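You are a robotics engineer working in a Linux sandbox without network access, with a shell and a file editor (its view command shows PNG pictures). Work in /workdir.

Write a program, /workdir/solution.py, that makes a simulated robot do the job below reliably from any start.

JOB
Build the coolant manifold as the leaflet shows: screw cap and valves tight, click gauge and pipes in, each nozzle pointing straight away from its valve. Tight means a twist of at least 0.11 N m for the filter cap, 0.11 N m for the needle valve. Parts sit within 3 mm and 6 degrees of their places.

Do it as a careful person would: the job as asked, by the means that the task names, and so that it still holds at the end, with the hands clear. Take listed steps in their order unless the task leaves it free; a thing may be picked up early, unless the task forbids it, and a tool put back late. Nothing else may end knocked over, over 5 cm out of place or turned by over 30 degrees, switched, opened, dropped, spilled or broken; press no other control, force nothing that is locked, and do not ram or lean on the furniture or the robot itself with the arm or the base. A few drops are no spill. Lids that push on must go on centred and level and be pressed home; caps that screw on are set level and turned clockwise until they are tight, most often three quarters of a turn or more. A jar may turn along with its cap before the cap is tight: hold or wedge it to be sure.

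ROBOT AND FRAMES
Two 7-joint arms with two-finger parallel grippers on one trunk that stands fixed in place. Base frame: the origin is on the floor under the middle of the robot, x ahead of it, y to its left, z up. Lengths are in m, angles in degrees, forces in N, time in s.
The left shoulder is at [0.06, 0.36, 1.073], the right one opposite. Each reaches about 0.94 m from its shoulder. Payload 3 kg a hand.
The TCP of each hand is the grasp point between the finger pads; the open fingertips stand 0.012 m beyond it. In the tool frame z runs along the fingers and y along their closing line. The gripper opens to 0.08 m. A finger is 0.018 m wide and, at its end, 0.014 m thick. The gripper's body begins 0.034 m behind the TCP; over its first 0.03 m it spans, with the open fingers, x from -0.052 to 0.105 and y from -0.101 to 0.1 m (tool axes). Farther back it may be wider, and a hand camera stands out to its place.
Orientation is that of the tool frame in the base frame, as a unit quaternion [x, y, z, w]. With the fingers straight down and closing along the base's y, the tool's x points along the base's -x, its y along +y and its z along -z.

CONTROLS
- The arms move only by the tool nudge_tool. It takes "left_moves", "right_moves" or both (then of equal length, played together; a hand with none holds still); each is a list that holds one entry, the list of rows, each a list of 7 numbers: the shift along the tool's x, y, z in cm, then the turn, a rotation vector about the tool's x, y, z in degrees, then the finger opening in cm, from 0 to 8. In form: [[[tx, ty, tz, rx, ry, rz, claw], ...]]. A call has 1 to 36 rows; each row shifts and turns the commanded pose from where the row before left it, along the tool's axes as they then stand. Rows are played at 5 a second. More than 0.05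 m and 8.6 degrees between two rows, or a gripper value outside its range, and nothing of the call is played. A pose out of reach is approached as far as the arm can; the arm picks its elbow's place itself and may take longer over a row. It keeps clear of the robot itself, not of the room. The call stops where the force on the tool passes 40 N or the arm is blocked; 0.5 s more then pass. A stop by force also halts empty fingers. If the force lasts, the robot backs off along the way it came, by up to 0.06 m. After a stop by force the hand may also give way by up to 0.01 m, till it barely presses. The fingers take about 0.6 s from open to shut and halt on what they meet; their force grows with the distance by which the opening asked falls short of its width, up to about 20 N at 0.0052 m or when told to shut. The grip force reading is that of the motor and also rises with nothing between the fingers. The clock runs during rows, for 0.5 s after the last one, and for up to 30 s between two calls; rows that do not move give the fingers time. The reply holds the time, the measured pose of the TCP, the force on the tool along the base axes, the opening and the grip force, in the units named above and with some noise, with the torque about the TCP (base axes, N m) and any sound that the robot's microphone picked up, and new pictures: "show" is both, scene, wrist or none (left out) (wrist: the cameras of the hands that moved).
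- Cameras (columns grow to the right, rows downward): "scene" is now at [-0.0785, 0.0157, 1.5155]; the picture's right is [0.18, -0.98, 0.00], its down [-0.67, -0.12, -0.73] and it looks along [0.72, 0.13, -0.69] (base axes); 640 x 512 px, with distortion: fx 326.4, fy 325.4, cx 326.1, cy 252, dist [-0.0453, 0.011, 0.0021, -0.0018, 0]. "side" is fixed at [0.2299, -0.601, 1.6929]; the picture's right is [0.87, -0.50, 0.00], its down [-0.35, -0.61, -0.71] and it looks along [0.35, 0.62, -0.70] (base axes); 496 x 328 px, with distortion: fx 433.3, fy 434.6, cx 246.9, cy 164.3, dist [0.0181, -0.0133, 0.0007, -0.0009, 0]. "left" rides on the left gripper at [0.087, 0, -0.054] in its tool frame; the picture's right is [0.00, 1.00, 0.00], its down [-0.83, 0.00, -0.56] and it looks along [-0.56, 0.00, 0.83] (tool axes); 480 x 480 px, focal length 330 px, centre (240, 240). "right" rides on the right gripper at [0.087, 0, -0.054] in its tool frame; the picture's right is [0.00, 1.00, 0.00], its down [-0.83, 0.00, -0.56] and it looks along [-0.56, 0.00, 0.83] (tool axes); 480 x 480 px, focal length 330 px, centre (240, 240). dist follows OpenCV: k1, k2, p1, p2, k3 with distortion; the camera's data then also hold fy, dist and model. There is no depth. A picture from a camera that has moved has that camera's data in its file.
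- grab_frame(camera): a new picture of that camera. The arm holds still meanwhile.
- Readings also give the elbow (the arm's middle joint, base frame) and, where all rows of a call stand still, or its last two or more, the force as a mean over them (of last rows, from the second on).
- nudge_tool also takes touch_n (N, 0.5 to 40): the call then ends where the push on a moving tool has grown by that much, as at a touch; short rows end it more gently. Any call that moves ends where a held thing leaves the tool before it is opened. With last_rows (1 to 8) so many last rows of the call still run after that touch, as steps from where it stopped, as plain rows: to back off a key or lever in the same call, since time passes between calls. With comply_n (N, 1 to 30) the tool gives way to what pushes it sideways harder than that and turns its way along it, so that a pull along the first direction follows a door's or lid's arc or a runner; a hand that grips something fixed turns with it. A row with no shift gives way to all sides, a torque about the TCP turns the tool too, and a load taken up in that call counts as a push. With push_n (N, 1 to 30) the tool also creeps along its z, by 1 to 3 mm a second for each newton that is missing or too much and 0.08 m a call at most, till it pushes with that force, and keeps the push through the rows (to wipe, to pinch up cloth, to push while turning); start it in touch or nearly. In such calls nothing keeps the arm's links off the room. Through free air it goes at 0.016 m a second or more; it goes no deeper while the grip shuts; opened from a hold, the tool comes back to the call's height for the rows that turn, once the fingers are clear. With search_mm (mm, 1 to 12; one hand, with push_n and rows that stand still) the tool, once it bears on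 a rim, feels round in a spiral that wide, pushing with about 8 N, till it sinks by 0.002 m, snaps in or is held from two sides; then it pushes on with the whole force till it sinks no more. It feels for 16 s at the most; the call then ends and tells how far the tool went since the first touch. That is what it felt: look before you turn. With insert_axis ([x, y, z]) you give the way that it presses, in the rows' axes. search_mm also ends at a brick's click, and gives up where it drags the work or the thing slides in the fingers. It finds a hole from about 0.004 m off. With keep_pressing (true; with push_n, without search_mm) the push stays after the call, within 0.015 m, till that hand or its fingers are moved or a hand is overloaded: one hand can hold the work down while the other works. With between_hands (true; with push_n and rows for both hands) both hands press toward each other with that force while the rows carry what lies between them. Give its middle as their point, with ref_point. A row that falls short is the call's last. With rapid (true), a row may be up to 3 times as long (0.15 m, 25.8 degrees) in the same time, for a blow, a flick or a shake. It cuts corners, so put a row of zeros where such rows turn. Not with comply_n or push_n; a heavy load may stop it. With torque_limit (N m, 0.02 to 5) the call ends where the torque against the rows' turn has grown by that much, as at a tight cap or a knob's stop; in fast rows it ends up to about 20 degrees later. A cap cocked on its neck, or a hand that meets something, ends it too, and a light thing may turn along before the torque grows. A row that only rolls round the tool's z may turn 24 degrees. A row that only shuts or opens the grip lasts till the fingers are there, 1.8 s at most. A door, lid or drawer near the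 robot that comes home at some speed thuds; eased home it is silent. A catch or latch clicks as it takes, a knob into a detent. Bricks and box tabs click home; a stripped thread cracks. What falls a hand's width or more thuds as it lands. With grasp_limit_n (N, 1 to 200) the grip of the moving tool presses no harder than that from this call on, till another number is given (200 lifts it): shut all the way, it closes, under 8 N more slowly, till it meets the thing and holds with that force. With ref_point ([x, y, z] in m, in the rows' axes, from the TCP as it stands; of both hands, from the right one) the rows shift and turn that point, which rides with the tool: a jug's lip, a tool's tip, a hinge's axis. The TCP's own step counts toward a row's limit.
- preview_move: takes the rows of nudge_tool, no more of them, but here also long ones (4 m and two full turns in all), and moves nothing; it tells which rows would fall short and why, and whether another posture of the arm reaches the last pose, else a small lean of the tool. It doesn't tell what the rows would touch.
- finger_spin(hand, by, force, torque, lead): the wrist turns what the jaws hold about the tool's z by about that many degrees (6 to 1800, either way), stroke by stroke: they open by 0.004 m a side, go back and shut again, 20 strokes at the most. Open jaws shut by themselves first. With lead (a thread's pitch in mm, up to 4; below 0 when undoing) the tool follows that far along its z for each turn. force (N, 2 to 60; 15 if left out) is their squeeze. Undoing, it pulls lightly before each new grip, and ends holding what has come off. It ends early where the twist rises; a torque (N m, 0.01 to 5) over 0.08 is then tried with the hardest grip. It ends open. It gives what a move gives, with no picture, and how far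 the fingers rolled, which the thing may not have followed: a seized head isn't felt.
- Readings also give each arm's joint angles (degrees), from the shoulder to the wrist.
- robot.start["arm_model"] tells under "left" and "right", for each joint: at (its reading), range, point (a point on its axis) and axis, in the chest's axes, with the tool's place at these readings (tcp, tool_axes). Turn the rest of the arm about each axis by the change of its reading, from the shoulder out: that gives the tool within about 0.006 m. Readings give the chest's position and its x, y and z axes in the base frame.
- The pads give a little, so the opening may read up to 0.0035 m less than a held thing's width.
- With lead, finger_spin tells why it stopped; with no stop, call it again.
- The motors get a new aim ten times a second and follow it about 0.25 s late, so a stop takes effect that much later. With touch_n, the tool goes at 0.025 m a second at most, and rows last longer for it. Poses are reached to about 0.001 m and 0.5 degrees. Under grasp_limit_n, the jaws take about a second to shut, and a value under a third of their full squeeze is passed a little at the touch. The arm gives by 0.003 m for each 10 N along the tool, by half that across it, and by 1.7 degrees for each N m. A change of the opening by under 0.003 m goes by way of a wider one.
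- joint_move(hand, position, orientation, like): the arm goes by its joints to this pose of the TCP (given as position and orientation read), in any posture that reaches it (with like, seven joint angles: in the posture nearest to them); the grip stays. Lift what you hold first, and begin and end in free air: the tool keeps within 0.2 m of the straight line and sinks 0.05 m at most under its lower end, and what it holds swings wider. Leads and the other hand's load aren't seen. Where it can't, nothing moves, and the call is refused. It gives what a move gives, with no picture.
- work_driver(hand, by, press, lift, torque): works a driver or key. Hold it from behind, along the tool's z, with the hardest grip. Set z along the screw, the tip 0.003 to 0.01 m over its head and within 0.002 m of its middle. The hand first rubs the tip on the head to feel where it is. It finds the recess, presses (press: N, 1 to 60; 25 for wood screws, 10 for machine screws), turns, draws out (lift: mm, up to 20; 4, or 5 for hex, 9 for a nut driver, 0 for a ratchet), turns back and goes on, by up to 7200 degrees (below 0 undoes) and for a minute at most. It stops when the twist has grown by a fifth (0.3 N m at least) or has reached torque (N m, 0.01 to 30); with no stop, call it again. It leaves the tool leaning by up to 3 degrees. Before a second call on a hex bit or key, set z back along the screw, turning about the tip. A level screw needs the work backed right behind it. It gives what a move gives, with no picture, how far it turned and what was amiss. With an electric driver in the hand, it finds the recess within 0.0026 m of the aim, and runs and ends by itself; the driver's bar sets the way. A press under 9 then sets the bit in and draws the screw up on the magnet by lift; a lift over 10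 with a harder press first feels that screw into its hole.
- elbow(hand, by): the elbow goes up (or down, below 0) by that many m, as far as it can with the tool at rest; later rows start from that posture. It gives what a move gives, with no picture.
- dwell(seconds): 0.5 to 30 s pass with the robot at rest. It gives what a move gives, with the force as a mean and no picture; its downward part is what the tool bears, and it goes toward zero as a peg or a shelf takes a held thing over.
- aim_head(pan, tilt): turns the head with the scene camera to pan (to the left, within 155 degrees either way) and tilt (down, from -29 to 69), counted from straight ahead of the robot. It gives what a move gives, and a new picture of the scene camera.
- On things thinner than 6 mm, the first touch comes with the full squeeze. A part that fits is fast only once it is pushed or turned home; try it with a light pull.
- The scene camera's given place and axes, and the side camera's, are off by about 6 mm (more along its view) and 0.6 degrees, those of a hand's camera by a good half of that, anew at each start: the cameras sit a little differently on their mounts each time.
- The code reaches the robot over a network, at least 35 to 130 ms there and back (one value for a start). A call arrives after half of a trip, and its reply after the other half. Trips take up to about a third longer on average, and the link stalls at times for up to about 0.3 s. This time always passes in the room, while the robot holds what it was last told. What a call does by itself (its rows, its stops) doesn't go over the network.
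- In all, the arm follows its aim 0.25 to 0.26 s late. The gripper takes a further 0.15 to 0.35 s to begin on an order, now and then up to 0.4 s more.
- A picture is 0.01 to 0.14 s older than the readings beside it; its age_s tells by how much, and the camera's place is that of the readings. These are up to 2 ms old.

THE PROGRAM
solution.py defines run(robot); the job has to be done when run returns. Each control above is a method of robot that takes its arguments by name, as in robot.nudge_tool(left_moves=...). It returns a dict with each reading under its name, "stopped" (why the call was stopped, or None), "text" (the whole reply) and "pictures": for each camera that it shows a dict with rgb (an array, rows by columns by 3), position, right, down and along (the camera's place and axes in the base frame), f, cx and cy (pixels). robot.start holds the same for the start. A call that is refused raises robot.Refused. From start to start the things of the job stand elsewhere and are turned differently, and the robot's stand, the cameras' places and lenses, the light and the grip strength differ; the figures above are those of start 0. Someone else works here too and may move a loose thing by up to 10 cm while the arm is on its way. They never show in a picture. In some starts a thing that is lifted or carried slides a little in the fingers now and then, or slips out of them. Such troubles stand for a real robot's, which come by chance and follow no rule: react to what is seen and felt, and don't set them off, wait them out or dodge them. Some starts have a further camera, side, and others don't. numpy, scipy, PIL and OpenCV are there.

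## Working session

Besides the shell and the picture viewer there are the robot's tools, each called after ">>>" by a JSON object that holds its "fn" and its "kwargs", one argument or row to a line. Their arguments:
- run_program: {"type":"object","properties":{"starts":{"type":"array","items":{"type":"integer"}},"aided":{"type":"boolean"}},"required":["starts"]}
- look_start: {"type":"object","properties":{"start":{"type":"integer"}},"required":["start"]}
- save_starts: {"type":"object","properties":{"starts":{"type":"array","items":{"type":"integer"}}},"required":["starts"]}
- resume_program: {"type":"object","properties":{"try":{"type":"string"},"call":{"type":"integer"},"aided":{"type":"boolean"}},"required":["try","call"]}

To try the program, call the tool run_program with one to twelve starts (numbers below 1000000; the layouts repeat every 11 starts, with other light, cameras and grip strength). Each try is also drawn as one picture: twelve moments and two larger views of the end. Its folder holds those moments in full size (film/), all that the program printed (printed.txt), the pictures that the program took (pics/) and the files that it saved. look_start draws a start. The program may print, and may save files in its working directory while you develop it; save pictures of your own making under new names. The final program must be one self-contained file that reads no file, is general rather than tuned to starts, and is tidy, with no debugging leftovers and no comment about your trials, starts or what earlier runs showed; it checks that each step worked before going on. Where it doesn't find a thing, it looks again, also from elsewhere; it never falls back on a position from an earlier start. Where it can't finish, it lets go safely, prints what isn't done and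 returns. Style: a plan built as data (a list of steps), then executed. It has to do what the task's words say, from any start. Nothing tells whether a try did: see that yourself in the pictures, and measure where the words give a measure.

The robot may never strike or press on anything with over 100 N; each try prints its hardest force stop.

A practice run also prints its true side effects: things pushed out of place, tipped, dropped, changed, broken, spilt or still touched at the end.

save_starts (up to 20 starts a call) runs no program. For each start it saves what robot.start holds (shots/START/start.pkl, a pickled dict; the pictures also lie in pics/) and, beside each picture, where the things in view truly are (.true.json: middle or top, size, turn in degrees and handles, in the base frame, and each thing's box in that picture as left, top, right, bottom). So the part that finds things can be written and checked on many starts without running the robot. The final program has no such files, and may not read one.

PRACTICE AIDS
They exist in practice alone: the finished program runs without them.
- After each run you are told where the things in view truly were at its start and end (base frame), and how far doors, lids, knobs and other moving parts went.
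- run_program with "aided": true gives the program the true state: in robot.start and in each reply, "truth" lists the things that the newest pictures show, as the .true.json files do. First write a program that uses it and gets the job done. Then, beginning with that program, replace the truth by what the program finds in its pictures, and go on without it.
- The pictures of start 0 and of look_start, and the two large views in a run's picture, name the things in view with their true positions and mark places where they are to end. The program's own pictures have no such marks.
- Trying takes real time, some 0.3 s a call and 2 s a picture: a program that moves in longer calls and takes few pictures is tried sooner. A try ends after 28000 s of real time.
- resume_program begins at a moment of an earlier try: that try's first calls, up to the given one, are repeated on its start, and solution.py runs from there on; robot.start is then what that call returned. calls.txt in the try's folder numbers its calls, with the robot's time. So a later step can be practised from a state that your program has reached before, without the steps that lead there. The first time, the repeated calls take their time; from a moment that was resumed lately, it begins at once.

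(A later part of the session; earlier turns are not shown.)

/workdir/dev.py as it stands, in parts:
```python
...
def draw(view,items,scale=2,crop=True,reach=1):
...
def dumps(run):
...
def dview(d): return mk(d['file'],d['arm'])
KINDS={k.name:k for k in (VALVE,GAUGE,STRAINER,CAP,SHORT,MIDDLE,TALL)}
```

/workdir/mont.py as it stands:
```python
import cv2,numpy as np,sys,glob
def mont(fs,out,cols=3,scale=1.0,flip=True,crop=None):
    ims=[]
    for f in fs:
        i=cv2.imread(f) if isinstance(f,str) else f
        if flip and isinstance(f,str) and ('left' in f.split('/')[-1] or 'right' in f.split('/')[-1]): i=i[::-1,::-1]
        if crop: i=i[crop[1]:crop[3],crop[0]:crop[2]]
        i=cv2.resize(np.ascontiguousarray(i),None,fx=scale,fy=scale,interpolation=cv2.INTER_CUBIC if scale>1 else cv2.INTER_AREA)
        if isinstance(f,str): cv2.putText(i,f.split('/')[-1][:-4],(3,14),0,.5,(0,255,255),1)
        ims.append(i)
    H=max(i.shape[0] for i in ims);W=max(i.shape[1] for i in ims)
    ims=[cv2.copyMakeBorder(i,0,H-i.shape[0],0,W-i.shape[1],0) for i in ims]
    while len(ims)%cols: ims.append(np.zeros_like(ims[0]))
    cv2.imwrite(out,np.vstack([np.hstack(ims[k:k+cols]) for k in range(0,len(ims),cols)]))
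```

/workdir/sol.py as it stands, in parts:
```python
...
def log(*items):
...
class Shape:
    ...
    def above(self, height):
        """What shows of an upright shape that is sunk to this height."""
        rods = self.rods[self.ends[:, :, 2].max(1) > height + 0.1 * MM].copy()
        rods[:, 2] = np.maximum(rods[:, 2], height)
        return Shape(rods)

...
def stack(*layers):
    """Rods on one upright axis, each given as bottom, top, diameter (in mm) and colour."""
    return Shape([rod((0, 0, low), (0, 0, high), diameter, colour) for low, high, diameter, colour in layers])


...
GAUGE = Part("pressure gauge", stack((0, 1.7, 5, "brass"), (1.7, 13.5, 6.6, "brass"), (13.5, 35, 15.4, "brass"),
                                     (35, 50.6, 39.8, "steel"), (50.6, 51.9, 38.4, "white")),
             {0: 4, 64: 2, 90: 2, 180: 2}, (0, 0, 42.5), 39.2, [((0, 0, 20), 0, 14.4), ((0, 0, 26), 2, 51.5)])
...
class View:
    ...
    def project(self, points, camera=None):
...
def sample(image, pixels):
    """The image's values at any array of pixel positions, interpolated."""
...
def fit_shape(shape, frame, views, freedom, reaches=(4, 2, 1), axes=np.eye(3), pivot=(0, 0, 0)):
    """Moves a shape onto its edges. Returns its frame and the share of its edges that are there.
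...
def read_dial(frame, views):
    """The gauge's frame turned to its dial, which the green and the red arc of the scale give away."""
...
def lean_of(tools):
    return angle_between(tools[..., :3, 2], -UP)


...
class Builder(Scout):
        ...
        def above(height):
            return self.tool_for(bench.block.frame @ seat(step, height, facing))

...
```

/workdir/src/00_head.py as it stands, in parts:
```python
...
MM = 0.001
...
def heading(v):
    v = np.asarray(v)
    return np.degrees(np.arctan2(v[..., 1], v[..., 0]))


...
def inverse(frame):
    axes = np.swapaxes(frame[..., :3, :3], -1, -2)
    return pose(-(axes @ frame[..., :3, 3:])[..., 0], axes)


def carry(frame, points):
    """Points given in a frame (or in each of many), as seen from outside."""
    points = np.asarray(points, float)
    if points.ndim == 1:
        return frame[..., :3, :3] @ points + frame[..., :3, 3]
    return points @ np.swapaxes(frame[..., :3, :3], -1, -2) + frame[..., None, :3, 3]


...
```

```bash
cd /workdir && for s in 11 14; do echo == $s; grep -v " go " runs/014_start$s/log.txt | grep -v "held\|closed\|spin\| off \| in \|down \| check" | cut -c1-150 | awk '!/ block / || NR<4' | head -70; done
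```

```text
== 11
  69 block 0.393 [796.1 50.4 740.0 y-175.5 t0.0] [797.1 51.7 740.0 y-174.9 t0.0]
  70 block 0.906 [797.0 49.8 740.0 y-175.8 t0.0] [796.1 50.4 740.0 y-175.5 t0.0]
  93 block 0.23 [795.1 52.2 740.0 y-175.4 t0.0] [797.0 49.8 740.0 y-175.8 t0.0]
 112 twisted [77.0, 35.0, -145.0, 139.0, 20.0, 72.0, -62.0]
 121 UNTWIST [19.0, 14.0, 2.0, 106.0, -1.0, 60.0, -137.0] None 108
 161 twisted [164.0, -82.0, -96.0, 61.0, -85.0, 78.0, -112.0]
 167 UNTWIST [19.0, 14.0, 1.0, 106.0, -1.0, 60.0, -136.0] None 152
 207 short nozzle pipe 0.749 [810.1 -160.5 745.7 y-0.1 t0.2] None
 207 middle nozzle pipe 0.796 [820.4 -214.5 746.1 y25.5 t0.3] None
 207 tall nozzle pipe 0.779 [800.9 -106.3 746.1 y10.7 t0.4] None
 217 gauze strainer 0.563 [706.7 133.1 740.0 y0.0 t0.0] None
 217 filter cap 0.489 [628.9 -115.2 740.0 y0.0 t0.0] None
 217 pressure gauge 0.461 [869.7 371.8 740.0 y0.0 t0.0] None
 257 short nozzle pipe 0.741 [810.6 -160.3 746.0 y-1.2 t0.1] [810.1 -160.5 745.7 y-0.1 t0.2]
 257 middle nozzle pipe 0.754 [820.0 -214.3 746.0 y24.5 t0.2] [820.4 -214.5 746.1 y25.5 t0.3]
 257 tall nozzle pipe 0.784 [801.1 -105.9 746.2 y9.2 t0.5] [800.9 -106.3 746.1 y10.7 t0.4]
 259 needle valve 0.552 [606.6 372.5 740.0 y0.0 t0.0] None
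 259 needle valve 0.477 [664.5 130.6 740.0 y0.0 t0.0] None
 259 needle valve 0.468 [743.1 215.5 740.0 y0.0 t0.0] None
 275 carry 10 [650.0 -328.0 759.0 y-90.0 t150.0] [798.8 50.1 759.0 y-175.8 t150.0] 9
 292 SETBACK the fingers met something on their way down
 323 carry 10 [650.0 -328.0 759.0 y-90.0 t150.0] [799.0 50.3 759.0 y-175.8 t150.0] 9
 337 SETBACK the fingers met something on their way down
 364 carry 10 [650.0 -328.0 759.0 y-90.0 t150.0] [799.3 50.3 759.0 y-175.9 t150.0] 9
 381 SETBACK the fingers met something on their way down
 403 carry 9.78 [649.5 -306.9 759.0 y-105.0 t150.0] [798.9 50.5 759.0 y4.2 t150.0] 9
 417 feel None [-0.2, 0.4, 0.0]
 422 lifted [-0.08, -0.22, -11.54] [0.0, -0.03, -0.03]
 464 gauze strainer 0.553 [706.3 133.0 740.0 y0.0 t0.0] [706.7 133.1 740.0 y0.0 t0.0]
 468 gauze strainer 0.806 [706.1 130.3 740.0 y0.0 t0.0] [706.3 133.0 740.0 y0.0 t0.0]
 468 grasp 1.28 right 10 True 0.0216
 471 feel None [0.4, 0.2, 0.3]
 519 Done: put the strainer into the neck
 525 filter cap 0.897 [628.4 -116.9 740.0 y0.0 t0.0] [628.9 -115.2 740.0 y0.0 t0.0]
 530 filter cap 0.882 [628.2 -117.0 740.0 y0.0 t0.0] [628.4 -116.9 740.0 y0.0 t0.0]
 530 grasp 8.25e-09 right 0 True 0.0376
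 532 feel None [0.1, -0.1, -0.2]
 678 Done: screw the filter cap on
 684 needle valve 0.681 [663.4 127.6 740.0 y0.0 t0.0] [664.5 130.6 740.0 y0.0 t0.0]
 688 needle valve 0.717 [663.9 127.7 740.0 y0.0 t0.0] [663.4 127.6 740.0 y0.0 t0.0]
 688 grasp 0.602 right 10 True 0.0201
 692 feel None [1.3, 0.5, -0.1]
 728 searched 24.2 : [0.0002, 0.0011, -0.0057] ch
 745 feel None [0.3, -0.4, 0.1]
 876 Done: screw the first valve in
 876 SETBACK there is no way to take the needle valve
 894 SETBACK there is no way to take the needle valve
 913 SETBACK there is no way to take the needle valve
 934 SETBACK there is no way to take the needle valve
 956 SETBACK there is no way to take the needle valve
 977 SETBACK there is no way to take the needle valve
== 14
  61 block 0.578 [812.5 188.4 740.0 y31.4 t0.0] [814.8 184.3 740.0 y31.7 t0.0]
  62 block 0.767 [813.0 188.1 740.0 y31.4 t0.0] [812.5 188.4 740.0 y31.4 t0.0]
  74 twisted [155.0, -59.0, -123.0, 79.0, -55.0, 58.0, -154.0]
  79 UNTWIST [14.0, 14.0, -0.0, 106.0, 0.0, 60.0, -180.0] None 70.8
 120 twisted [149.0, -69.0, -108.0, 78.0, -72.0, 67.0, -150.0]
 125 UNTWIST [14.0, 14.0, -1.0, 106.0, 0.0, 60.0, -180.0] None 114
 160 twisted [150.0, -70.0, -108.0, 78.0, -72.0, 68.0, -150.0]
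 166 UNTWIST [14.0, 14.0, 0.0, 106.0, -0.0, 60.0, -180.0] None 158
 206 short nozzle pipe 0.568 [803.9 -137.2 746.3 y-30.2 t0.2] None
 206 middle nozzle pipe 0.629 [785.2 -188.6 746.4 y-4.9 t0.3] None
 206 tall nozzle pipe 0.616 [822.7 -85.8 746.5 y-19.8 t0.1] None
 214 gauze strainer 0.707 [608.2 -287.9 740.0 y0.0 t0.0] None
 214 needle valve 0.489 [617.1 164.8 740.0 y0.0 t0.0] None
 214 needle valve 0.459 [841.7 418.0 740.0 y0.0 t0.0] None
 214 filter cap 0.44 [676.6 -54.5 740.0 y0.0 t0.0] None
 253 short nozzle pipe 0.573 [803.4 -136.7 746.1 y-30.6 t0.0] [803.9 -137.2 746.3 y-30.2 t0.2]
 253 middle nozzle pipe 0.581 [784.4 -188.7 745.8 y-4.7 t0.1] [785.2 -188.6 746.4 y-4.9 t0.3]
 253 tall nozzle pipe 0.536 [822.5 -85.3 746.1 y-20.9 t0.1] [822.7 -85.8 746.5 y-19.8 t0.1]
 258 needle valve 0.59 [720.3 16.5 740.0 y0.0 t0.0] None
 299 short nozzle pipe 0.55 [803.4 -136.6 746.0 y-30.3 t0.1] [803.4 -136.7 746.1 y-30.6 t0.0]
 299 middle nozzle pipe 0.619 [784.8 -188.4 746.0 y-4.8 t0.4] [784.4 -188.7 745.8 y-4.7 t0.1]
 299 tall nozzle pipe 0.573 [822.8 -85.0 746.0 y-20.1 t0.2] [822.5 -85.3 746.1 y-20.9 t0.1]
 310 pull 3.17 [654.7 82.5 759.0 y31.5 t150.0] [727.5 135.4 759.0 y31.5 t150.0]
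 323 feel None [0.3, -0.9, 0.1]
 349 carry 14.9 [701.0 -298.7 766.0 y120.0 t150.0] [738.1 132.9 766.0 y31.5 t150.0] 9
 360 feel None [-1.2, -0.3, -0.5]
 368 lifted [-0.09, 0.1, -11.38] [-0.01, 0.05, 0.01]
 423 gauze strainer 0.623 [607.5 -288.2 740.0 y0.0 t0.0] [608.2 -287.9 740.0 y0.0 t0.0]
 430 gauze strainer 0.705 [607.6 -288.2 740.0 y0.0 t0.0] [607.5 -288.2 740.0 y0.0 t0.0]
 430 grasp 7.18e-09 right 0 True 0.0216
 432 feel None [-0.9, 0.4, 0.7]
 458 Done: put the strainer into the neck
 464 filter cap 0.842 [676.8 -51.2 740.0 y0.0 t0.0] [676.6 -54.5 740.0 y0.0 t0.0]
 468 filter cap 0.864 [676.7 -51.2 740.0 y0.0 t0.0] [676.8 -51.2 740.0 y0.0 t0.0]
 468 grasp 3.44e-09 right 0 True 0.0376
 471 feel None [-0.1, -0.4, -0.7]
 603 Done: screw the filter cap on
 609 needle valve 0.649 [720.8 15.4 740.0 y0.0 t0.0] [720.3 16.5 740.0 y0.0 t0.0]
 613 needle valve 0.689 [720.5 14.8 740.0 y0.0 t0.0] [720.8 15.4 740.0 y0.0 t0.0]
 613 grasp 0.16 right 0 True 0.0201
 616 feel None [-0.4, 0.1, -0.3]
 770 Done: screw the first valve in
 776 needle valve 0.682 [618.4 166.8 740.0 y0.0 t0.0] [617.1 164.8 740.0 y0.0 t0.0]
 781 needle valve 0.713 [618.1 166.9 740.0 y0.0 t0.0] [618.4 166.8 740.0 y0.0 t0.0]
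 781 grasp 0.267 right 0 True 0.0201
 784 feel None [0.0, -0.6, 0.8]
 929 Done: screw the second valve in
 929 SETBACK there is no way to take the needle valve
 947 SETBACK there is no way to take the needle valve
 966 SETBACK there is no way to take the needle valve
 989 SETBACK there is no way to take the needle valve
1016 SETBACK there is no way to take the needle valve
1039 SETBACK there is no way to take the needle valve
```

```bash
cd /workdir && for s in 13 17; do echo == $s; grep -v " go " runs/014_start$s/log.txt | cut -c1-150 | head -34; done
```

```text
== 13
  74 block 0.462 [816.0 110.9 740.0 y175.5 t0.0] [820.3 107.2 740.0 y175.8 t0.0]
  75 block 0.926 [816.9 110.9 740.0 y175.8 t0.0] [816.0 110.9 740.0 y175.5 t0.0]
  86 twisted [164.0, -69.0, -118.0, 61.0, -61.0, 66.0, -115.0]
  92 UNTWIST [16.0, 14.0, 0.0, 106.0, -0.0, 60.0, -137.0] None 72.4
 105 block 0.217 [818.8 112.7 740.0 y175.3 t0.0] [816.9 110.9 740.0 y175.8 t0.0]
 117 block 0.947 [817.0 111.0 740.0 y175.7 t0.0] [816.9 110.9 740.0 y175.8 t0.0]
 128 twisted [160.0, -77.0, -105.0, 62.0, -76.0, 73.0, -113.0]
 134 UNTWIST [16.0, 14.0, 1.0, 106.0, -0.0, 60.0, -137.0] None 116
 151 block 0.214 [818.8 112.4 740.0 y175.2 t0.0] [817.0 111.0 740.0 y175.7 t0.0]
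 163 block 0.943 [817.0 111.0 740.0 y175.7 t0.0] [817.0 111.0 740.0 y175.7 t0.0]
 175 twisted [160.0, -76.0, -105.0, 62.0, -75.0, 72.0, -113.0]
 181 UNTWIST [16.0, 14.0, 0.0, 106.0, -0.0, 60.0, -137.0] None 159
 194 block 0.22 [818.9 112.6 740.0 y175.2 t0.0] [817.0 111.0 740.0 y175.7 t0.0]
 204 block 0.948 [817.1 111.1 740.0 y175.7 t0.0] [817.0 111.0 740.0 y175.7 t0.0]
 222 short nozzle pipe 0.733 [824.1 -58.2 745.9 y26.1 t0.2] None
 222 middle nozzle pipe 0.731 [856.5 -102.3 746.1 y51.3 t0.1] None
 222 tall nozzle pipe 0.746 [791.5 -13.8 745.9 y36.8 t0.2] None
 230 filter cap 0.665 [653.8 -201.1 740.0 y0.0 t0.0] None
 230 needle valve 0.658 [626.3 509.3 740.0 y0.0 t0.0] None
 230 needle valve 0.554 [656.1 451.8 740.0 y0.0 t0.0] None
 230 pressure gauge 0.548 [693.0 193.7 740.0 y0.0 t0.0] None
 230 gauze strainer 0.496 [624.6 32.0 740.0 y0.0 t0.0] None
 230 needle valve 0.44 [748.1 271.7 740.0 y0.0 t0.0] None
 240 pull 3.26 [687.8 103.3 787.5 y175.7 t135.0] [777.2 114.1 787.5 y175.7 t135.0]
 251 block 0.798 [817.0 110.6 740.0 y176.1 t0.0] [817.1 111.1 740.0 y175.7 t0.0]
 254 feel None [0.1, 0.4, 0.6]
 262 SETBACK the fingers closed to 0.0 mm instead of 64.0
 272 block 0.945 [816.9 111.0 740.0 y175.7 t0.0] [817.0 110.6 740.0 y176.1 t0.0]
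 278 pull 3.26 [687.6 103.2 787.5 y175.7 t135.0] [777.0 114.0 787.5 y175.7 t135.0]
 288 block 0.767 [817.0 110.5 740.0 y176.1 t0.0] [816.9 111.0 740.0 y175.7 t0.0]
 291 feel None [0.1, -0.7, 0.0]
 298 SETBACK the fingers closed to 0.1 mm instead of 64.0
 307 block 0.945 [816.9 110.8 740.0 y175.7 t0.0] [817.0 110.5 740.0 y176.1 t0.0]
 314 pull 3.25 [687.6 103.0 787.5 y175.7 t135.0] [777.0 113.8 787.5 y175.7 t135.0]
== 17
  69 block 0.279 [826.0 228.8 740.0 y-2.3 t0.0] [829.6 224.6 740.0 y-2.4 t0.0]
  70 block 0.89 [834.4 229.3 740.0 y-2.2 t0.0] [826.0 228.8 740.0 y-2.3 t0.0]
  81 twisted [152.0, -61.0, -122.0, 76.0, -57.0, 60.0, -154.0]
  87 UNTWIST [10.0, 14.0, -0.0, 106.0, 0.0, 60.0, -180.0] None 74
 102 block 0.228 [831.9 232.6 740.0 y-2.5 t0.0] [834.4 229.3 740.0 y-2.2 t0.0]
 114 block 0.93 [834.5 229.9 740.0 y-2.2 t0.0] [834.4 229.3 740.0 y-2.2 t0.0]
 127 twisted [148.0, -69.0, -110.0, 75.0, -70.0, 67.0, -152.0]
 133 UNTWIST [10.0, 14.0, -0.0, 106.0, 0.0, 60.0, -180.0] None 119
 148 block 0.216 [832.1 232.7 740.0 y-2.5 t0.0] [834.5 229.9 740.0 y-2.2 t0.0]
 160 block 0.933 [834.6 229.4 740.0 y-2.2 t0.0] [834.5 229.9 740.0 y-2.2 t0.0]
 171 twisted [148.0, -69.0, -110.0, 75.0, -70.0, 67.0, -152.0]
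 176 UNTWIST [10.0, 14.0, -0.0, 106.0, 0.0, 60.0, -180.0] None 164
 188 block 0.23 [832.0 232.9 740.0 y-2.4 t0.0] [834.6 229.4 740.0 y-2.2 t0.0]
 198 block 0.93 [834.8 229.8 740.0 y-2.2 t0.0] [834.6 229.4 740.0 y-2.2 t0.0]
 219 short nozzle pipe 0.724 [874.3 -23.8 746.2 y4.0 t0.2] None
 219 middle nozzle pipe 0.73 [887.7 -76.9 746.6 y29.2 t0.1] None
 219 tall nozzle pipe 0.737 [862.0 29.7 746.2 y13.4 t0.2] None
 225 filter cap 0.805 [676.0 -212.6 740.0 y0.0 t0.0] None
 225 pressure gauge 0.624 [795.0 630.3 740.0 y0.0 t0.0] None
 225 gauze strainer 0.591 [797.3 106.4 740.0 y0.0 t0.0] None
 225 needle valve 0.574 [645.2 344.0 740.0 y0.0 t0.0] None
 225 needle valve 0.516 [592.5 376.0 740.0 y0.0 t0.0] None
 225 needle valve 0.441 [624.7 75.1 740.0 y0.0 t0.0] None
 235 SETBACK there is no way to bring the block within reach
 252 block 0.946 [834.6 229.5 740.0 y-2.2 t0.0] [834.8 229.8 740.0 y-2.2 t0.0]
 258 SETBACK there is no way to bring the block within reach
 267 block 0.938 [834.5 229.4 740.0 y-2.2 t0.0] [834.6 229.5 740.0 y-2.2 t0.0]
 277 SETBACK there is no way to bring the block within reach
 287 block 0.932 [834.3 229.6 740.0 y-2.2 t0.0] [834.5 229.4 740.0 y-2.2 t0.0]
 298 SETBACK there is no way to bring the block within reach
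 308 block 0.934 [834.6 229.6 740.0 y-2.2 t0.0] [834.3 229.6 740.0 y-2.2 t0.0]
 318 SETBACK there is no way to bring the block within reach
 327 block 0.936 [834.2 229.7 740.0 y-2.2 t0.0] [834.6 229.6 740.0 y-2.2 t0.0]
 336 SETBACK there is no way to bring the block within reach
```

```bash
cd /workdir && awk '/Done: click the middle/{f=1} f' runs/014_start15/log.txt | grep -v " go " | cut -c1-130 | head -30; echo == 16; awk '/Done: click the gauge/{f=1} f' runs/014_start16/log.txt | grep -v " go " | cut -c1-130 | head -60; echo == 21;  awk '/Done: click the short/{f=1} f' runs/014_start21/log.txt | grep -v " go " | cut -c1-130 | head -24
```

```text
1261 Done: click the middle pipe in
1270 tall nozzle pipe 0.51 [837.4 -113.7 746.3 y-25.5 t0.1] [837.0 -114.3 746.3 y-24.4 t0.1]
1276 tall nozzle pipe 0.632 [837.0 -114.0 746.3 y-25.2 t0.1] [837.4 -113.7 746.3 y-25.5 t0.1]
1276 grasp 1.22 right 25 True 0.0072
1279 feel None [0.0, -0.3, 0.1]
1283 closed 0.712 0.007 37.4 [0.1, 0.0, -0.0] 0.0563
1300 held 0.738 0.712 [2.0, 0.0, -1.7] 0.269
1301 block 0.54 [648.2 79.0 740.0 y89.4 t0.0] [648.6 79.2 740.0 y89.9 t0.0]
1313 feel stopped in row 8 (ri [0.0, 0.2, 0.4]
1313 down 27.5
1320 press None [-0.4, -0.39, 6.09] 
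1353 press None [0.52, -0.15, 7.51] 
1353 searched 26.8 : [-0.0004, -0.0003, -0.0006]
1353 in 26.8 
1366 held 0.752 0.712 [-0.1, -0.0, 0.7] 0.072
1367 block 0.684 [648.8 79.8 740.0 y89.7 t0.0] [648.2 79.0 740.0 y89.4 t0.0]
1376 held 0.723 0.712 [0.0, -0.1, 0.3] 0.016
1377 block 0.574 [648.3 79.3 740.0 y89.4 t0.0] [648.8 79.8 740.0 y89.7 t0.0]
1393 feel stopped in row 8 (ri [-0.2, -0.1, 0.1]
1393 down 26.8
1400 press None [0.25, 0.13, 6.1] 
1433 press None [0.62, 0.0, 7.44] 
1433 searched 26.2 : [-0.0004, -0.0005, -0.0005]
1433 in 26.2 
1447 held 0.734 0.712 [-0.3, -0.0, 1.0] 0.162
1448 block 0.663 [648.8 79.6 740.0 y89.8 t0.0] [648.3 79.3 740.0 y89.4 t0.0]
1455 held 0.717 0.712 [-1.1, -0.1, 0.5] 0.012
1458 block 0.567 [648.3 79.1 740.0 y89.4 t0.0] [648.8 79.6 740.0 y89.8 t0.0]
1463 feel stopped in row 9 (ri [0.5, -0.5, -0.1]
1463 down 26.9
== 16
1088 Done: click the gauge in
1095 short nozzle pipe 0.684 [420.9 -683.8 745.6 y-42.5 t0.3] [420.6 -683.6 745.6 y-42.2 t0.3]
1100 short nozzle pipe 0.677 [420.5 -684.2 746.3 y-41.7 t0.5] [420.9 -683.8 745.6 y-42.5 t0.3]
1100 grasp 1.69 right 5 True 0.0072
1104 feel None [0.7, -0.3, 0.0]
1109 closed 0.668 0.0074 41.8 [0.8, -0.2, 0.0] 0.0457
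1127 held 0.61 0.668 [0.1, 0.0, -5.4] 0.0401
1127 block 0.125 [602.2 -454.7 740.0 y-166.8 t0.0] [601.9 -455.5 740.0 y-166.7 t0.0]
1134 held 0.664 0.668 [-0.0, -0.0, 0.2] 0.0605
1135 block 0.779 [605.0 -446.1 740.0 y-169.1 t0.0] [601.9 -455.5 740.0 y-166.7 t0.0]
1142 held 0.645 0.668 [0.1, -0.0, 0.0] 0.0429
1144 block 0.692 [604.8 -446.1 740.0 y-169.1 t0.0] [605.0 -446.1 740.0 y-169.1 t0.0]
1153 feel stopped in row 12 (r [1.0, -0.1, 1.1]
1153 down 22.5
1158 press None [-1.33, 0.19, 6.34] 
1181 press None [-0.15, 0.35, 7.3] 
1181 searched 16.6 : [0.0015, 0.004, -0.0057] che
1181 in 16.6 
1196 held 0.602 0.668 [-16.5, 0.0, 6.6] 18.3
1197 block 0.792 [604.9 -446.2 740.0 y-169.1 t0.0] [604.8 -446.1 740.0 y-169.1 t0.0]
1205 held 0.612 0.668 [-0.1, 0.0, 0.1] 0.0351
1206 block 0.689 [604.8 -445.8 740.0 y-169.0 t0.0] [604.9 -446.2 740.0 y-169.1 t0.0]
1219 feel stopped in row 11 (r [0.2, 1.3, 0.4]
1219 down 22.5
1226 press None [-1.48, 0.16, 6.52] 
1260 press None [-0.34, 0.28, 7.41] 
1260 searched 18.2 : [0.0041, 0.0001, -0.0042] ch
1260 in 18.2 
1274 held 0.54 0.668 [-0.2, 0.3, -2.5] 0.0931
1274 block 0.77 [605.2 -448.1 740.0 y-169.1 t0.0] [604.8 -445.8 740.0 y-169.0 t0.0]
1284 held 0.521 0.668 [-0.1, 0.0, -0.0] 0.0497
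1285 block 0.672 [604.8 -447.8 740.0 y-168.9 t0.0] [605.2 -448.1 740.0 y-169.1 t0.0]
1306 feel None [0.3, -0.4, -0.5]
1306 down 6.98
1310 press None [-1.46, 3.54, 6.42] 
1315 press None [-0.81, 6.4, 6.79] 
1315 in -23.1 
1325 block 0.0461 [604.9 -447.7 740.0 y-168.6 t0.0] [604.8 -447.8 740.0 y-168.9 t0.0]
1331 block 0.0691 [604.2 -448.1 740.0 y-169.4 t0.0] [604.8 -447.8 740.0 y-168.9 t0.0]
1341 block 0.745 [606.7 -473.6 740.0 y-167.4 t0.0] [606.8 -473.8 740.0 y-167.5 t0.0]
1342 check 0.0835 [599.8 -456.9 754.7 y102.6 t0.0] [599.9 -456.7 751.0 y102.6 t0.0]
1354 block 0.744 [606.6 -473.7 740.0 y-167.5 t0.0] [606.7 -473.6 740.0 y-167.4 t0.0]
1378 short nozzle pipe 0 [390.3 -729.7 746.0 y57.8 t0.0] [599.9 -456.7 751.0 y102.6 t0.0]
1378 middle nozzle pipe 0 [419.6 -683.1 746.0 y57.8 t0.0] [391.9 -730.2 746.4 y-17.3 t0.3]
1378 tall nozzle pipe 0.0407 [443.7 -639.8 745.8 y-9.0 t0.1] [450.4 -637.2 746.3 y-32.6 t0.1]
1422 block 0.752 [606.5 -473.3 740.0 y-167.5 t0.0] [606.6 -473.7 740.0 y-167.5 t0.0]
1468 block 0.727 [606.4 -473.3 740.0 y-167.7 t0.0] [606.5 -473.3 740.0 y-167.5 t0.0]
1518 block 0.758 [606.6 -473.1 740.0 y-167.6 t0.0] [606.4 -473.3 740.0 y-167.7 t0.0]
1532 SETBACK the short nozzle pipe is not to be found
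1548 block 0.77 [606.5 -473.3 740.0 y-167.5 t0.0] [606.6 -473.1 740.0 y-167.6 t0.0]
1574 block 0.755 [606.5 -473.1 740.0 y-167.5 t0.0] [606.5 -473.3 740.0 y-167.5 t0.0]
1622 block 0.728 [606.6 -473.3 740.0 y-167.7 t0.0] [606.5 -473.1 740.0 y-167.5 t0.0]
1662 block 0.768 [606.6 -473.0 740.0 y-167.5 t0.0] [606.6 -473.3 740.0 y-167.7 t0.0]
1672 SETBACK the short nozzle pipe is not to be found
1689 block 0.757 [606.5 -473.5 740.0 y-167.5 t0.0] [606.6 -473.0 740.0 y-167.5 t0.0]
1717 block 0.744 [606.5 -473.0 740.0 y-167.5 t0.0] [606.5 -473.5 740.0 y-167.5 t0.0]
1756 block 0.725 [606.5 -473.2 740.0 y-167.7 t0.0] [606.5 -473.0 740.0 y-167.5 t0.0]
1795 block 0.753 [606.8 -473.2 740.0 y-167.6 t0.0] [606.5 -473.2 740.0 y-167.7 t0.0]
1805 SETBACK the short nozzle pipe is not to be found
1816 block 0.756 [606.6 -473.4 740.0 y-167.5 t0.0] [606.8 -473.2 740.0 y-167.6 t0.0]
== 21
1287 Done: click the short pipe in
1297 middle nozzle pipe 0.106 [760.4 -198.5 746.0 y23.0 t0.2] [765.2 -197.4 746.0 y23.1 t0.2]
1309 block 0.525 [620.8 -51.9 740.0 y89.9 t0.0] [620.7 -52.6 740.0 y89.8 t0.0]
1325 middle nozzle pipe 0.117 [761.0 -191.3 745.9 y113.5 t0.1] [765.2 -197.4 746.0 y23.1 t0.2]
1325 tall nozzle pipe 0.71 [751.9 -86.8 746.2 y6.2 t0.3] [751.5 -87.5 745.7 y7.2 t0.2]
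1385 block 0.617 [620.7 -52.8 740.0 y90.0 t0.0] [620.8 -51.9 740.0 y89.9 t0.0]
1442 block 0.61 [620.7 -52.1 740.0 y90.0 t0.0] [620.7 -52.8 740.0 y90.0 t0.0]
1495 block 0.607 [620.3 -52.9 740.0 y89.8 t0.0] [620.7 -52.1 740.0 y90.0 t0.0]
1509 SETBACK the middle nozzle pipe is not to be found
1526 block 0.788 [620.8 -52.9 740.0 y89.8 t0.0] [620.3 -52.9 740.0 y89.8 t0.0]
1534 twisted [111.0, -37.0, -119.0, 94.0, -34.0, 70.0, 3.0]
1539 UNTWIST [-20.0, 14.0, -1.0, 106.0, 0.0, 60.0, -17.0] None 1.18e+03
1572 block 0.65 [620.9 -52.6 740.0 y90.0 t0.0] [620.8 -52.9 740.0 y89.8 t0.0]
1632 block 0.649 [620.9 -52.3 740.0 y90.0 t0.0] [620.9 -52.6 740.0 y90.0 t0.0]
1687 block 0.615 [620.1 -52.6 740.0 y89.8 t0.0] [620.9 -52.3 740.0 y90.0 t0.0]
1696 SETBACK the middle nozzle pipe is not to be found
1712 block 0.792 [620.5 -52.9 740.0 y89.8 t0.0] [620.1 -52.6 740.0 y89.8 t0.0]
1720 twisted [112.0, -37.0, -120.0, 93.0, -34.0, 70.0, 3.0]
1725 UNTWIST [-20.0, 14.0, -0.0, 106.0, 0.0, 60.0, -17.0] None 1.32e+03
1753 block 0.661 [620.6 -52.8 740.0 y89.9 t0.0] [620.5 -52.9 740.0 y89.8 t0.0]
1804 block 0.653 [620.7 -52.1 740.0 y90.0 t0.0] [620.6 -52.8 740.0 y89.9 t0.0]
1841 twisted [-115.0, -44.0, 120.0, 84.0, 39.0, 75.0, 46.0]
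1846 UNTWIST [21.0, 14.0, 1.0, 106.0, 0.0, 60.0, 66.0] None 1.43e+03
1855 block 0.626 [620.3 -52.6 740.0 y89.9 t0.0] [620.7 -52.1 740.0 y90.0 t0.0]
```

```bash
cd /workdir && cat > t7.py <<'E'
from dev import *
import sys
ims=[]
for run,kind,idx in (('014_start15','tall',(0,1,3)),('014_start16','short',(0,3,5))):
    D=[d for d in dumps('runs/'+run) if kind in d['kind']]
    for i in idx:
        d=D[i]; v=dview(d); k=KINDS[d['kind']]
        print(run,d['tag'],d['file'][-14:],lean_of(v.tool).round(0),(d['frame'][:3,3]*1000).round(1))
        ims.append(draw(v,[(k.shape,v.tool@d['frame'])],scale=1,crop=False))
im=np.vstack([np.hstack(ims[:3]),np.hstack(ims[3:])]); cv2.imwrite('/tmp/a.png',im)
E
python3 t7.py
```

```text
014_start15 closed /353_right.png 25.0 [ 51.4   0.  105. ]
014_start15 held /357_right.png 25.0 [ 51.3   0.  105. ]
014_start15 held /370_right.png 24.0 [ 50.2   0.  107.4]
014_start16 closed /237_right.png 5.0 [-1.3  0.  66.8]
014_start16 held /244_right.png 4.0 [-2.7 -0.1 72.1]
014_start16 held /257_right.png 14.0 [14.8 -0.1 68.5]
```

View /tmp/a.png

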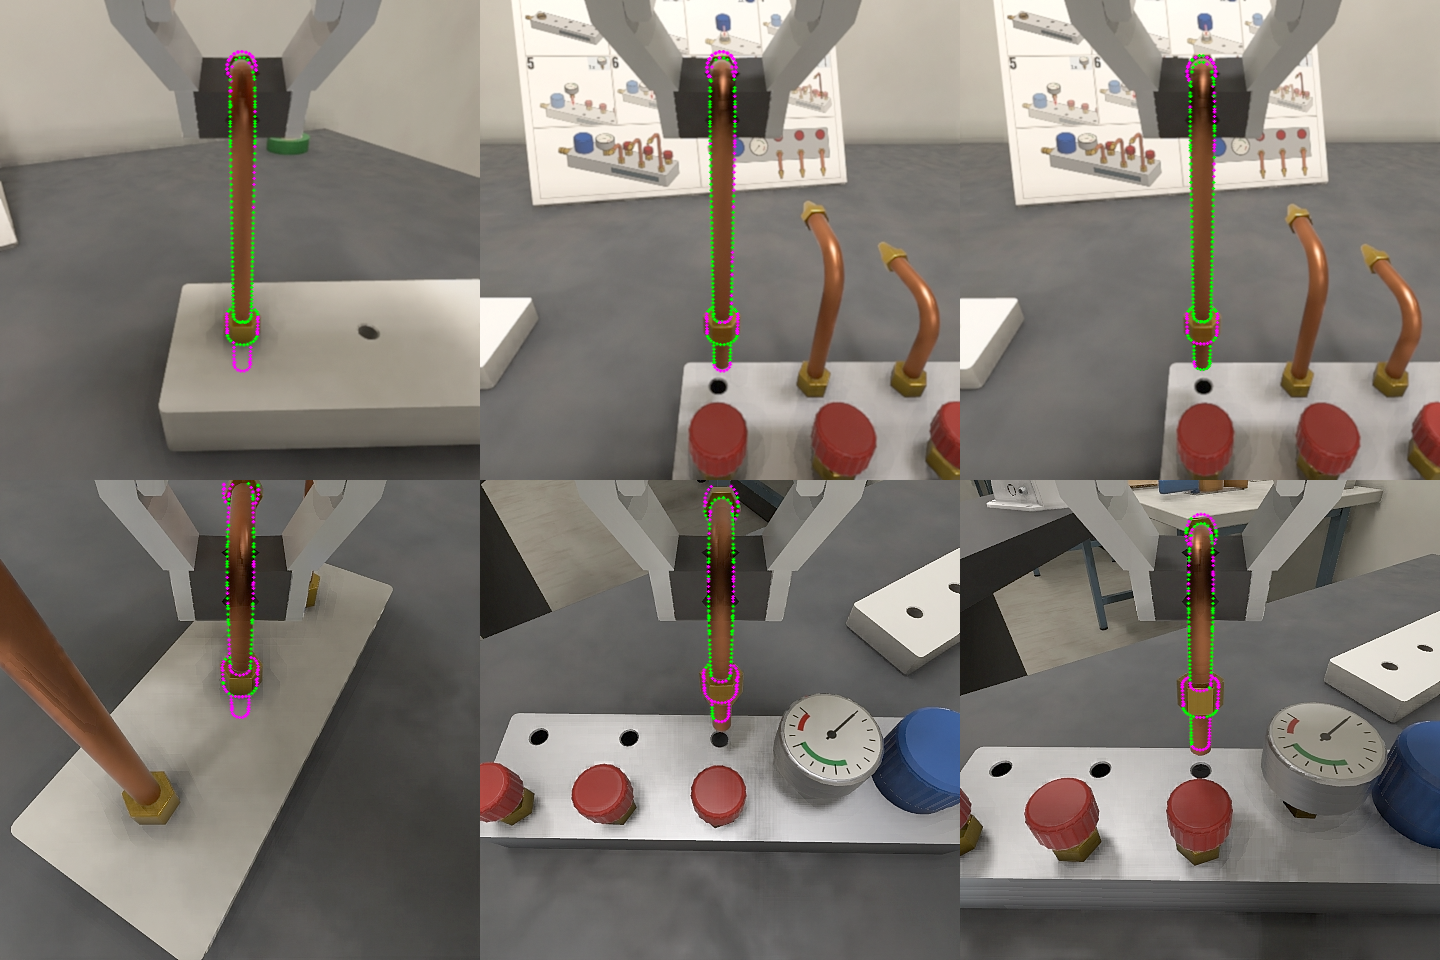

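```bash
cd /workdir && ls runs/014_start16/pics/*right.png | sed 's/.*\///; s/_right.png//' | tr '\n' ' ' | cut -c1-400; echo; awk '/Done: click the gauge/{f=1} f' runs/014_start16/log.txt | grep " go " | cut -c1-130 | head -12; ls runs/014_start21/pics/*.png | sed 's/.*\///; s/.png//' | tr '\n' ' ' | cut -c1-900;  awk '/Done: click the gauge/{f=1} f' runs/014_start21/log.txt | cut -c1-130 | head -24; cat mont.py
```

```text
000 007 009 011 014 017 019 022 024 027 041 044 051 063 066 068 071 073 076 080 084 095 098 100 106 109 123 125 127 132 135 151 153 155 160 164 178 180 182 188 191 203 205 207 209 213 216 226 229 231 237 240 242 244 255 257 267 270 283 285 287 289 291 295 297 299 301 303 305 307 309 311 314 316 318 320 322 324 326 328 330 332 334 340 342 344 346 348 350 352 354 356 358 360 362 364 367 369 371 373 

1089 go right [411.4 -716.9 938.0 y-146.9 t180.0] [937]
1093 go joints -23 4 -22 136 2 40 -80 | -45 4 0 136 0 40 -79
1095 go right [421.0 -688.4 857.6 y87.5 t175.0] [877, 857]
1098 go joints -15 15 -27 137 18 35 36 | -44 13 1 137 6 34 44
1113 go right [593.9 -435.4 856.6 y-76.7 t175.2] [856]
1125 go joints -15 18 7 131 -14 30 -100 | -6 18 -2 131 -8 29 -104
1128 go right [625.0 -489.5 990.7 y-39.9 t168.0] [940, 990]
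1132 go joints -27 6 14 128 -2 34 -152 | -13 6 0 128 1 35 -154
1135 go right [597.9 -425.7 862.0 y-79.1 t175.2] [910, 862]
1139 go joints -14 18 8 130 -13 32 -98 | -5 18 -2 130 -7 31 -101
1185 SETBACK the short nozzle pipe doesn't go into its hole
1188 go right [628.6 -480.6 990.7 y-39.0 t168.0] [877, 990]
000_left 000_right 000_scene 000_side 004_scene 007_left 009_left 012_left 014_left 018_right 021_right 024_right 026_right 029_right 034_left 037_left 039_left 042_left 044_left 047_left 060_left 062_left 065_left 067_left 070_left 072_left 077_left 080_left 095_left 102_right 104_right 106_right 109_right 112_right 118_right 121_right 137_right 143_left 145_left 151_left 155_left 163_left 165_left 178_left 180_left 182_left 189_left 193_left 208_left 210_left 212_left 222_left 226_left 233_left 235_left 239_left 242_left 253_left 255_left 266_left 268_left 271_left 274_left 277_left 281_left 284_left 297_left 300_right 302_right 308_right 311_right 321_right 323_right 325_right 327_right 329_right 331_right 334_left 336_left 338_left 340_left 344_right 346_right 349_left 351_left 353_left 355_left 358_right 360_right 364_left 366_left 368_left 370_left 373_right 375_right 380_right 387
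1210 Done: click the gauge in
1213 go left [290.0 687.1 1120.0 y-170.1 t180.0] [1120]
1222 go joints -35 -29 -16 139 -9 70 -37 | -54 -28 0 139 0 69 -45
1222 go right [766.4 -171.4 938.4 y-118.3 t180.0] [938]
1227 go joints 20 41 -7 78 6 61 -50 | 15 41 0 78 0 61 -47
1229 short nozzle pipe 0.65 [758.0 -141.5 745.9 y-3.8 t0.1] [758.1 -142.4 745.9 y-2.0 t0.1]
1229 go right [760.5 -145.1 857.9 y126.2 t175.0] [877, 857]
1233 go joints 32 50 -23 77 26 59 57 | 15 48 1 78 5 56 67
1235 short nozzle pipe 0.694 [758.0 -141.8 746.1 y-2.7 t0.4] [758.0 -141.5 745.9 y-3.8 t0.1]
1235 grasp 1.77 right 5 True 0.0072
1239 feel None [0.4, -0.3, 0.1]
1245 closed 0.652 0.0071 38.4 [0.6, -0.1, 0.0] 0.0126
1249 go right [642.3 -50.1 856.3 y179.6 t175.7] [856]
1255 go joints 41 38 -15 98 14 51 19 | 27 36 0 98 2 49 27
1258 held 0.705 0.652 [0.2, -0.1, -0.3] 0.0535
1258 block 0.669 [620.3 -52.6 740.0 y89.6 t0.0] [620.2 -53.0 740.0 y89.6 t0.0]
1269 feel stopped in row 7 (ri [0.9, -0.5, 0.0]
1269 down 29.2
1277 press stopped in row 10 (right hand): it sank and bears again, or is held from two sides; the commanded pose is now the measu
1277 searched 9.35 : [-0.0006, -0.0004, -0.0007]
1277 in 9.35 snap
1282 go right [621.3 -61.1 910.5 y176.7 t168.0] [910]
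1284 go joints 44 23 -16 117 13 29 22 | 28 22 0 117 0 29 31
1287 block 0.721 [620.7 -52.6 740.0 y89.8 t0.0] [620.3 -52.6 740.0 y89.6 t0.0]
import cv2,numpy as np,sys,glob
def mont(fs,out,cols=3,scale=1.0,flip=True,crop=None):
    ims=[]
    for f in fs:
        i=cv2.imread(f) if isinstance(f,str) else f
        if flip and isinstance(f,str) and ('left' in f.split('/')[-1] or 'right' in f.split('/')[-1]): i=i[::-1,::-1]
        if crop: i=i[crop[1]:crop[3],crop[0]:crop[2]]
        i=cv2.resize(np.ascontiguousarray(i),None,fx=scale,fy=scale,interpolation=cv2.INTER_CUBIC if scale>1 else cv2.INTER_AREA)
        if isinstance(f,str): cv2.putText(i,f.split('/')[-1][:-4],(3,14),0,.5,(0,255,255),1)
        ims.append(i)
    H=max(i.shape[0] for i in ims);W=max(i.shape[1] for i in ims)
    ims=[cv2.copyMakeBorder(i,0,H-i.shape[0],0,W-i.shape[1],0) for i in ims]
    while len(ims)%cols: ims.append(np.zeros_like(ims[0]))
    cv2.imwrite(out,np.vstack([np.hstack(ims[k:k+cols]) for k in range(0,len(ims),cols)]))
```

```bash
cd /workdir && python3 - <<'E'
from mont import mont
a='runs/014_start16/pics/'; b='runs/014_start21/pics/'
mont([a+'229_right.png',a+'240_right.png',a+'242_right.png',a+'289_right.png',b+'300_right.png',b+'308_right.png',b+'323_right.png',b+'327_right.png'],'/tmp/a.png',4,.75)
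E
```

```text
(no output)
```

View /tmp/a.png

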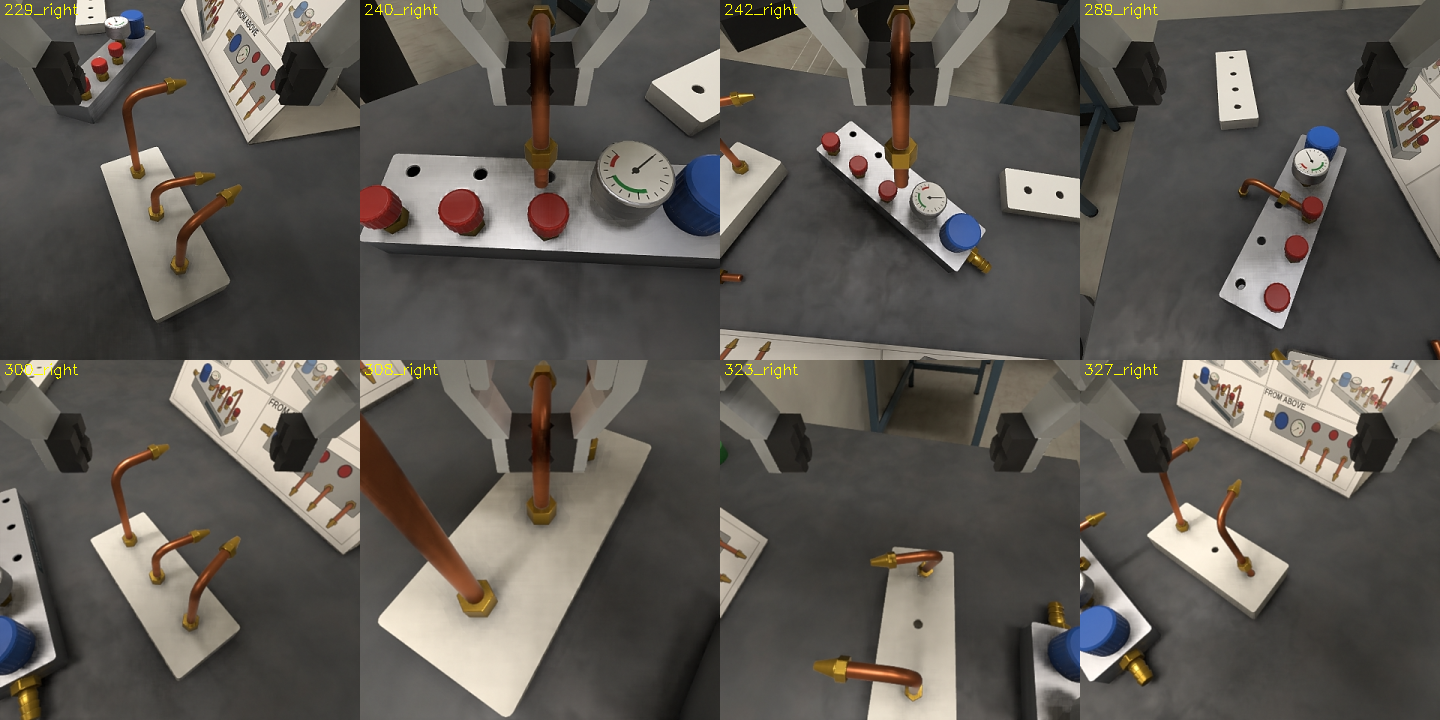

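```bash
cd /workdir && cat > stat.sh <<'E'
# per part: grasp lean, held shift, down, searched, in, off
for d in runs/$1_start*; do echo "== ${d#runs/}"; awk '
$2=="grasp"{g=$4" l"$5} $2=="held"{h=$3"/"$4" "$5$6$7} $2=="down"{d=d" "$3} $2=="searched"{d=d" s"$3} $2=="in"{d=d" in"$3$4} $2=="off"{o=$4} $2=="SETBACK"{d=d" !"}
$2=="Done:"{ if ($0 ~ pat) printf "%s %s: %s held %s |%s | yaw %.1f\n",$4,$5,g,h,d,o; d=""}' pat="${2:-pipe}" $d/log.txt; done
E
sh stat.sh 014 "pipe|gauge"; sh stat.sh 014 "valve|strainer" | awk '{print $1,$2,$4,$9,$10,$11,$12}' | tr '\n' ';' | cut -c1-2200
```

```text
== 014_start11
== 014_start13
== 014_start14
== 014_start15
the gauge: left l0 held 0.823/0.813 [0.4,-0.0,-0.5] | 28.3 in18snap | yaw 0.0
the short: right l25 held 0.66/0.664 [0.1,0.1,-0.2] | 25.3 in9.12snap | yaw 1.7
the middle: right l5 held 0.771/0.765 [-0.1,-0.0,0.1] | 9.23 in9.23snap | yaw -0.3
== 014_start16
the gauge: right l30 held 0.778/0.706 [0.4,-0.2,-0.0] | 28.8 s18.1 in18.1snap | yaw -3.0
== 014_start17
== 014_start18
the gauge: left l0 held 0.782/0.792 [0.3,0.0,-0.4] | 19.3 in18.2snap | yaw -1.0
== 014_start19
the gauge: left l0 held 0.816/0.734 [0.3,0.0,-0.9] | 18.5 in18.5snap | yaw -5.0
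the short: right l10 held 0.506/0.57 [0.2,-0.2,-0.3] | 27.9 in9.11snap | yaw 1.9
the middle: right l0 held 0.758/0.759 [-0.0,0.0,0.0] | 27.8 in9.44snap | yaw -0.3
the tall: right l0 held 0.776/0.77 [0.9,-0.0,-0.4] | 9.21 in9.21snap | yaw 0.7
== 014_start20
the gauge: left l0 held 0.719/0.799 [0.4,-0.0,-0.3] | 19.2 in18snap | yaw -2.0
the short: right l25 held 0.677/0.677 [0.1,0.1,-0.2] | 28.7 s8.82 in8.82snap | yaw 1.0
the middle: right l0 held 0.767/0.749 [-0.1,-0.0,0.4] | 28.1 in9.1snap | yaw -0.5
the tall: right l10 held 0.784/0.73 [0.5,-0.0,-0.4] | 27.8 in8.95snap | yaw -0.5
== 014_start21
the gauge: left l0 held 0.699/0.702 [0.6,0.0,-0.3] | 28.7 s18.4 in18.4snap | yaw -0.0
the short: right l5 held 0.705/0.652 [0.2,-0.1,-0.3] | 29.2 s9.35 in9.35snap | yaw -2.1
== 014_start11     ;the strainer: l10 ! ! ! 6;the first: l10 30 s24.2 in24.2 |;== 014_start13     ;== 014_start14     ;the strainer: l0 6.23 in6.23 | yaw;the first: l0 24.2 in24.2 | yaw;the second: l0 24.3 in24.3 | yaw;== 014_start15     ;the strainer: l0 6.04 in6.04 | yaw;the first: l0 24.1 in24.1 | yaw;the second: l0 29.9 s23.6 in23.6 |;the third: l10 30.2 s24.5 in24.5 |;== 014_start16     ;the strainer: l0 31.9 in5.86 | yaw;the first: l0 29.7 s24 in24 |;the second: l0 31.1 s24.9 in24.9 |;the third: l0 24.1 in24.1 | yaw;== 014_start17     ;== 014_start18     ;the strainer: l0 20.5 in5.84 | yaw;the first: l0 24 in24 | yaw;the second: l0 24.1 in24.1 | yaw;the third: l0 24.2 in24.2 | yaw;== 014_start19     ;the strainer: l0 5.99 in5.99 | yaw;the first: l0 24.2 in24.2 | yaw;the second: l10 23.8 in23.8 | yaw;the third: l0 24 in24 | yaw;== 014_start20     ;the strainer: l0 6.04 in6.04 | yaw;the first: l0 29.7 s23.7 in23.7 |;the second: l0 28.7 s24 in24 |;the third: l10 23.9 in23.9 | yaw;== 014_start21     ;the strainer: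 l0 36.1 s6.56 in6.56 |;the first: l40 23.6 in23.6 | yaw;the second: l0 24.3 in24.3 | yaw;the third: l30 28.9 s23.7 in23.7 |;
```

```bash
cd /workdir && grep -h "pressure gauge" runs/014_start{15,16,18,19,20,21}/log.txt | grep -v None | awk '{print $4,$8,$13}' | tr '\n' ';'; cat > t7.py <<'E'
from dev import *
ims=[]
tr={'014_start15':(54,1),'014_start16':(-32,-3),'014_start18':(15,-1),'014_start19':(-103,-6),'014_start20':(140,-2),'014_start21':(17,-1),'012_start12':(41,-1)}
for run,(y0,off) in tr.items():
    out=[]
    for d in dumps('runs/'+run):
        if 'gauge' in d['kind']:
            v=dview(d); F=d['frame'] if d['tag']=='check' else v.tool@d['frame']
            f,q=fit_shape(GAUGE.shape.above(34*MM),F,[v],[1,1,0,0,0,0],(2,1,.7))
            rd=lambda f: round(float(heading((inverse(F)@read_dial(f,[v]))[:3,0])),1)
            out.append((d['tag'],rd(F),rd(f)))
            if run[-2:] in('19','20'):
                g=np.stack(np.meshgrid(np.linspace(-22,22,200),np.linspace(22,-22,200),[51.9]),-1)[:,:,0]*MM
                ims.append(sample(np.ascontiguousarray(v.rgb[:,:,::-1]),v.project(carry(f,g))))
    print(run,y0,off,out)
cv2.imwrite('/tmp/a.png',np.hstack(ims))
E
python3 t7.py
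```

```text
0.674 y0.0 y0.0;0.575 y54.0 y54.0;0.636 y54.0 y54.0;0.648 y0.0 y0.0;0.623 y-29.0 y-29.0;0.607 y-29.0 y-29.0;0.554 y0.0 y0.0;0.62 y15.0 y15.0;0.573 y0.0 y0.0;0.611 y-102.0 y-102.0;0.64 y-102.0 y-102.0;0.691 y0.0 y0.0;0.601 y143.0 y143.0;0.647 y144.0 y144.0;0.65 y0.0 y0.0;0.629 y15.0 y15.0;0.539 y16.0 y16.0;0.522 y21.0 y21.0;014_start15 54 1 [('closed', -2.0, -0.0), ('held', 1.0, 2.0), ('check', 1.0, 1.0)]
014_start16 -32 -3 [('closed', -3.0, -3.0), ('held', -3.0, -2.0), ('check', -2.0, -3.0)]
014_start18 15 -1 [('closed', 1.0, -0.0), ('held', -1.0, -2.0), ('check', -1.0, -1.0)]
014_start19 -103 -6 [('closed', 0.0, 0.0), ('held', -6.0, -4.0), ('check', -5.0, -6.0)]
014_start20 140 -2 [('closed', -3.0, -2.0), ('held', -2.0, -2.0), ('check', -2.0, -1.0)]
014_start21 17 -1 [('closed', -1.0, -1.0), ('held', -0.0, -1.0), ('check', -0.0, -0.0)]
012_start12 41 -1 [('closed', -0.0, -0.0), ('held', -0.0, -0.0), ('check', -1.0, -0.0)]
```

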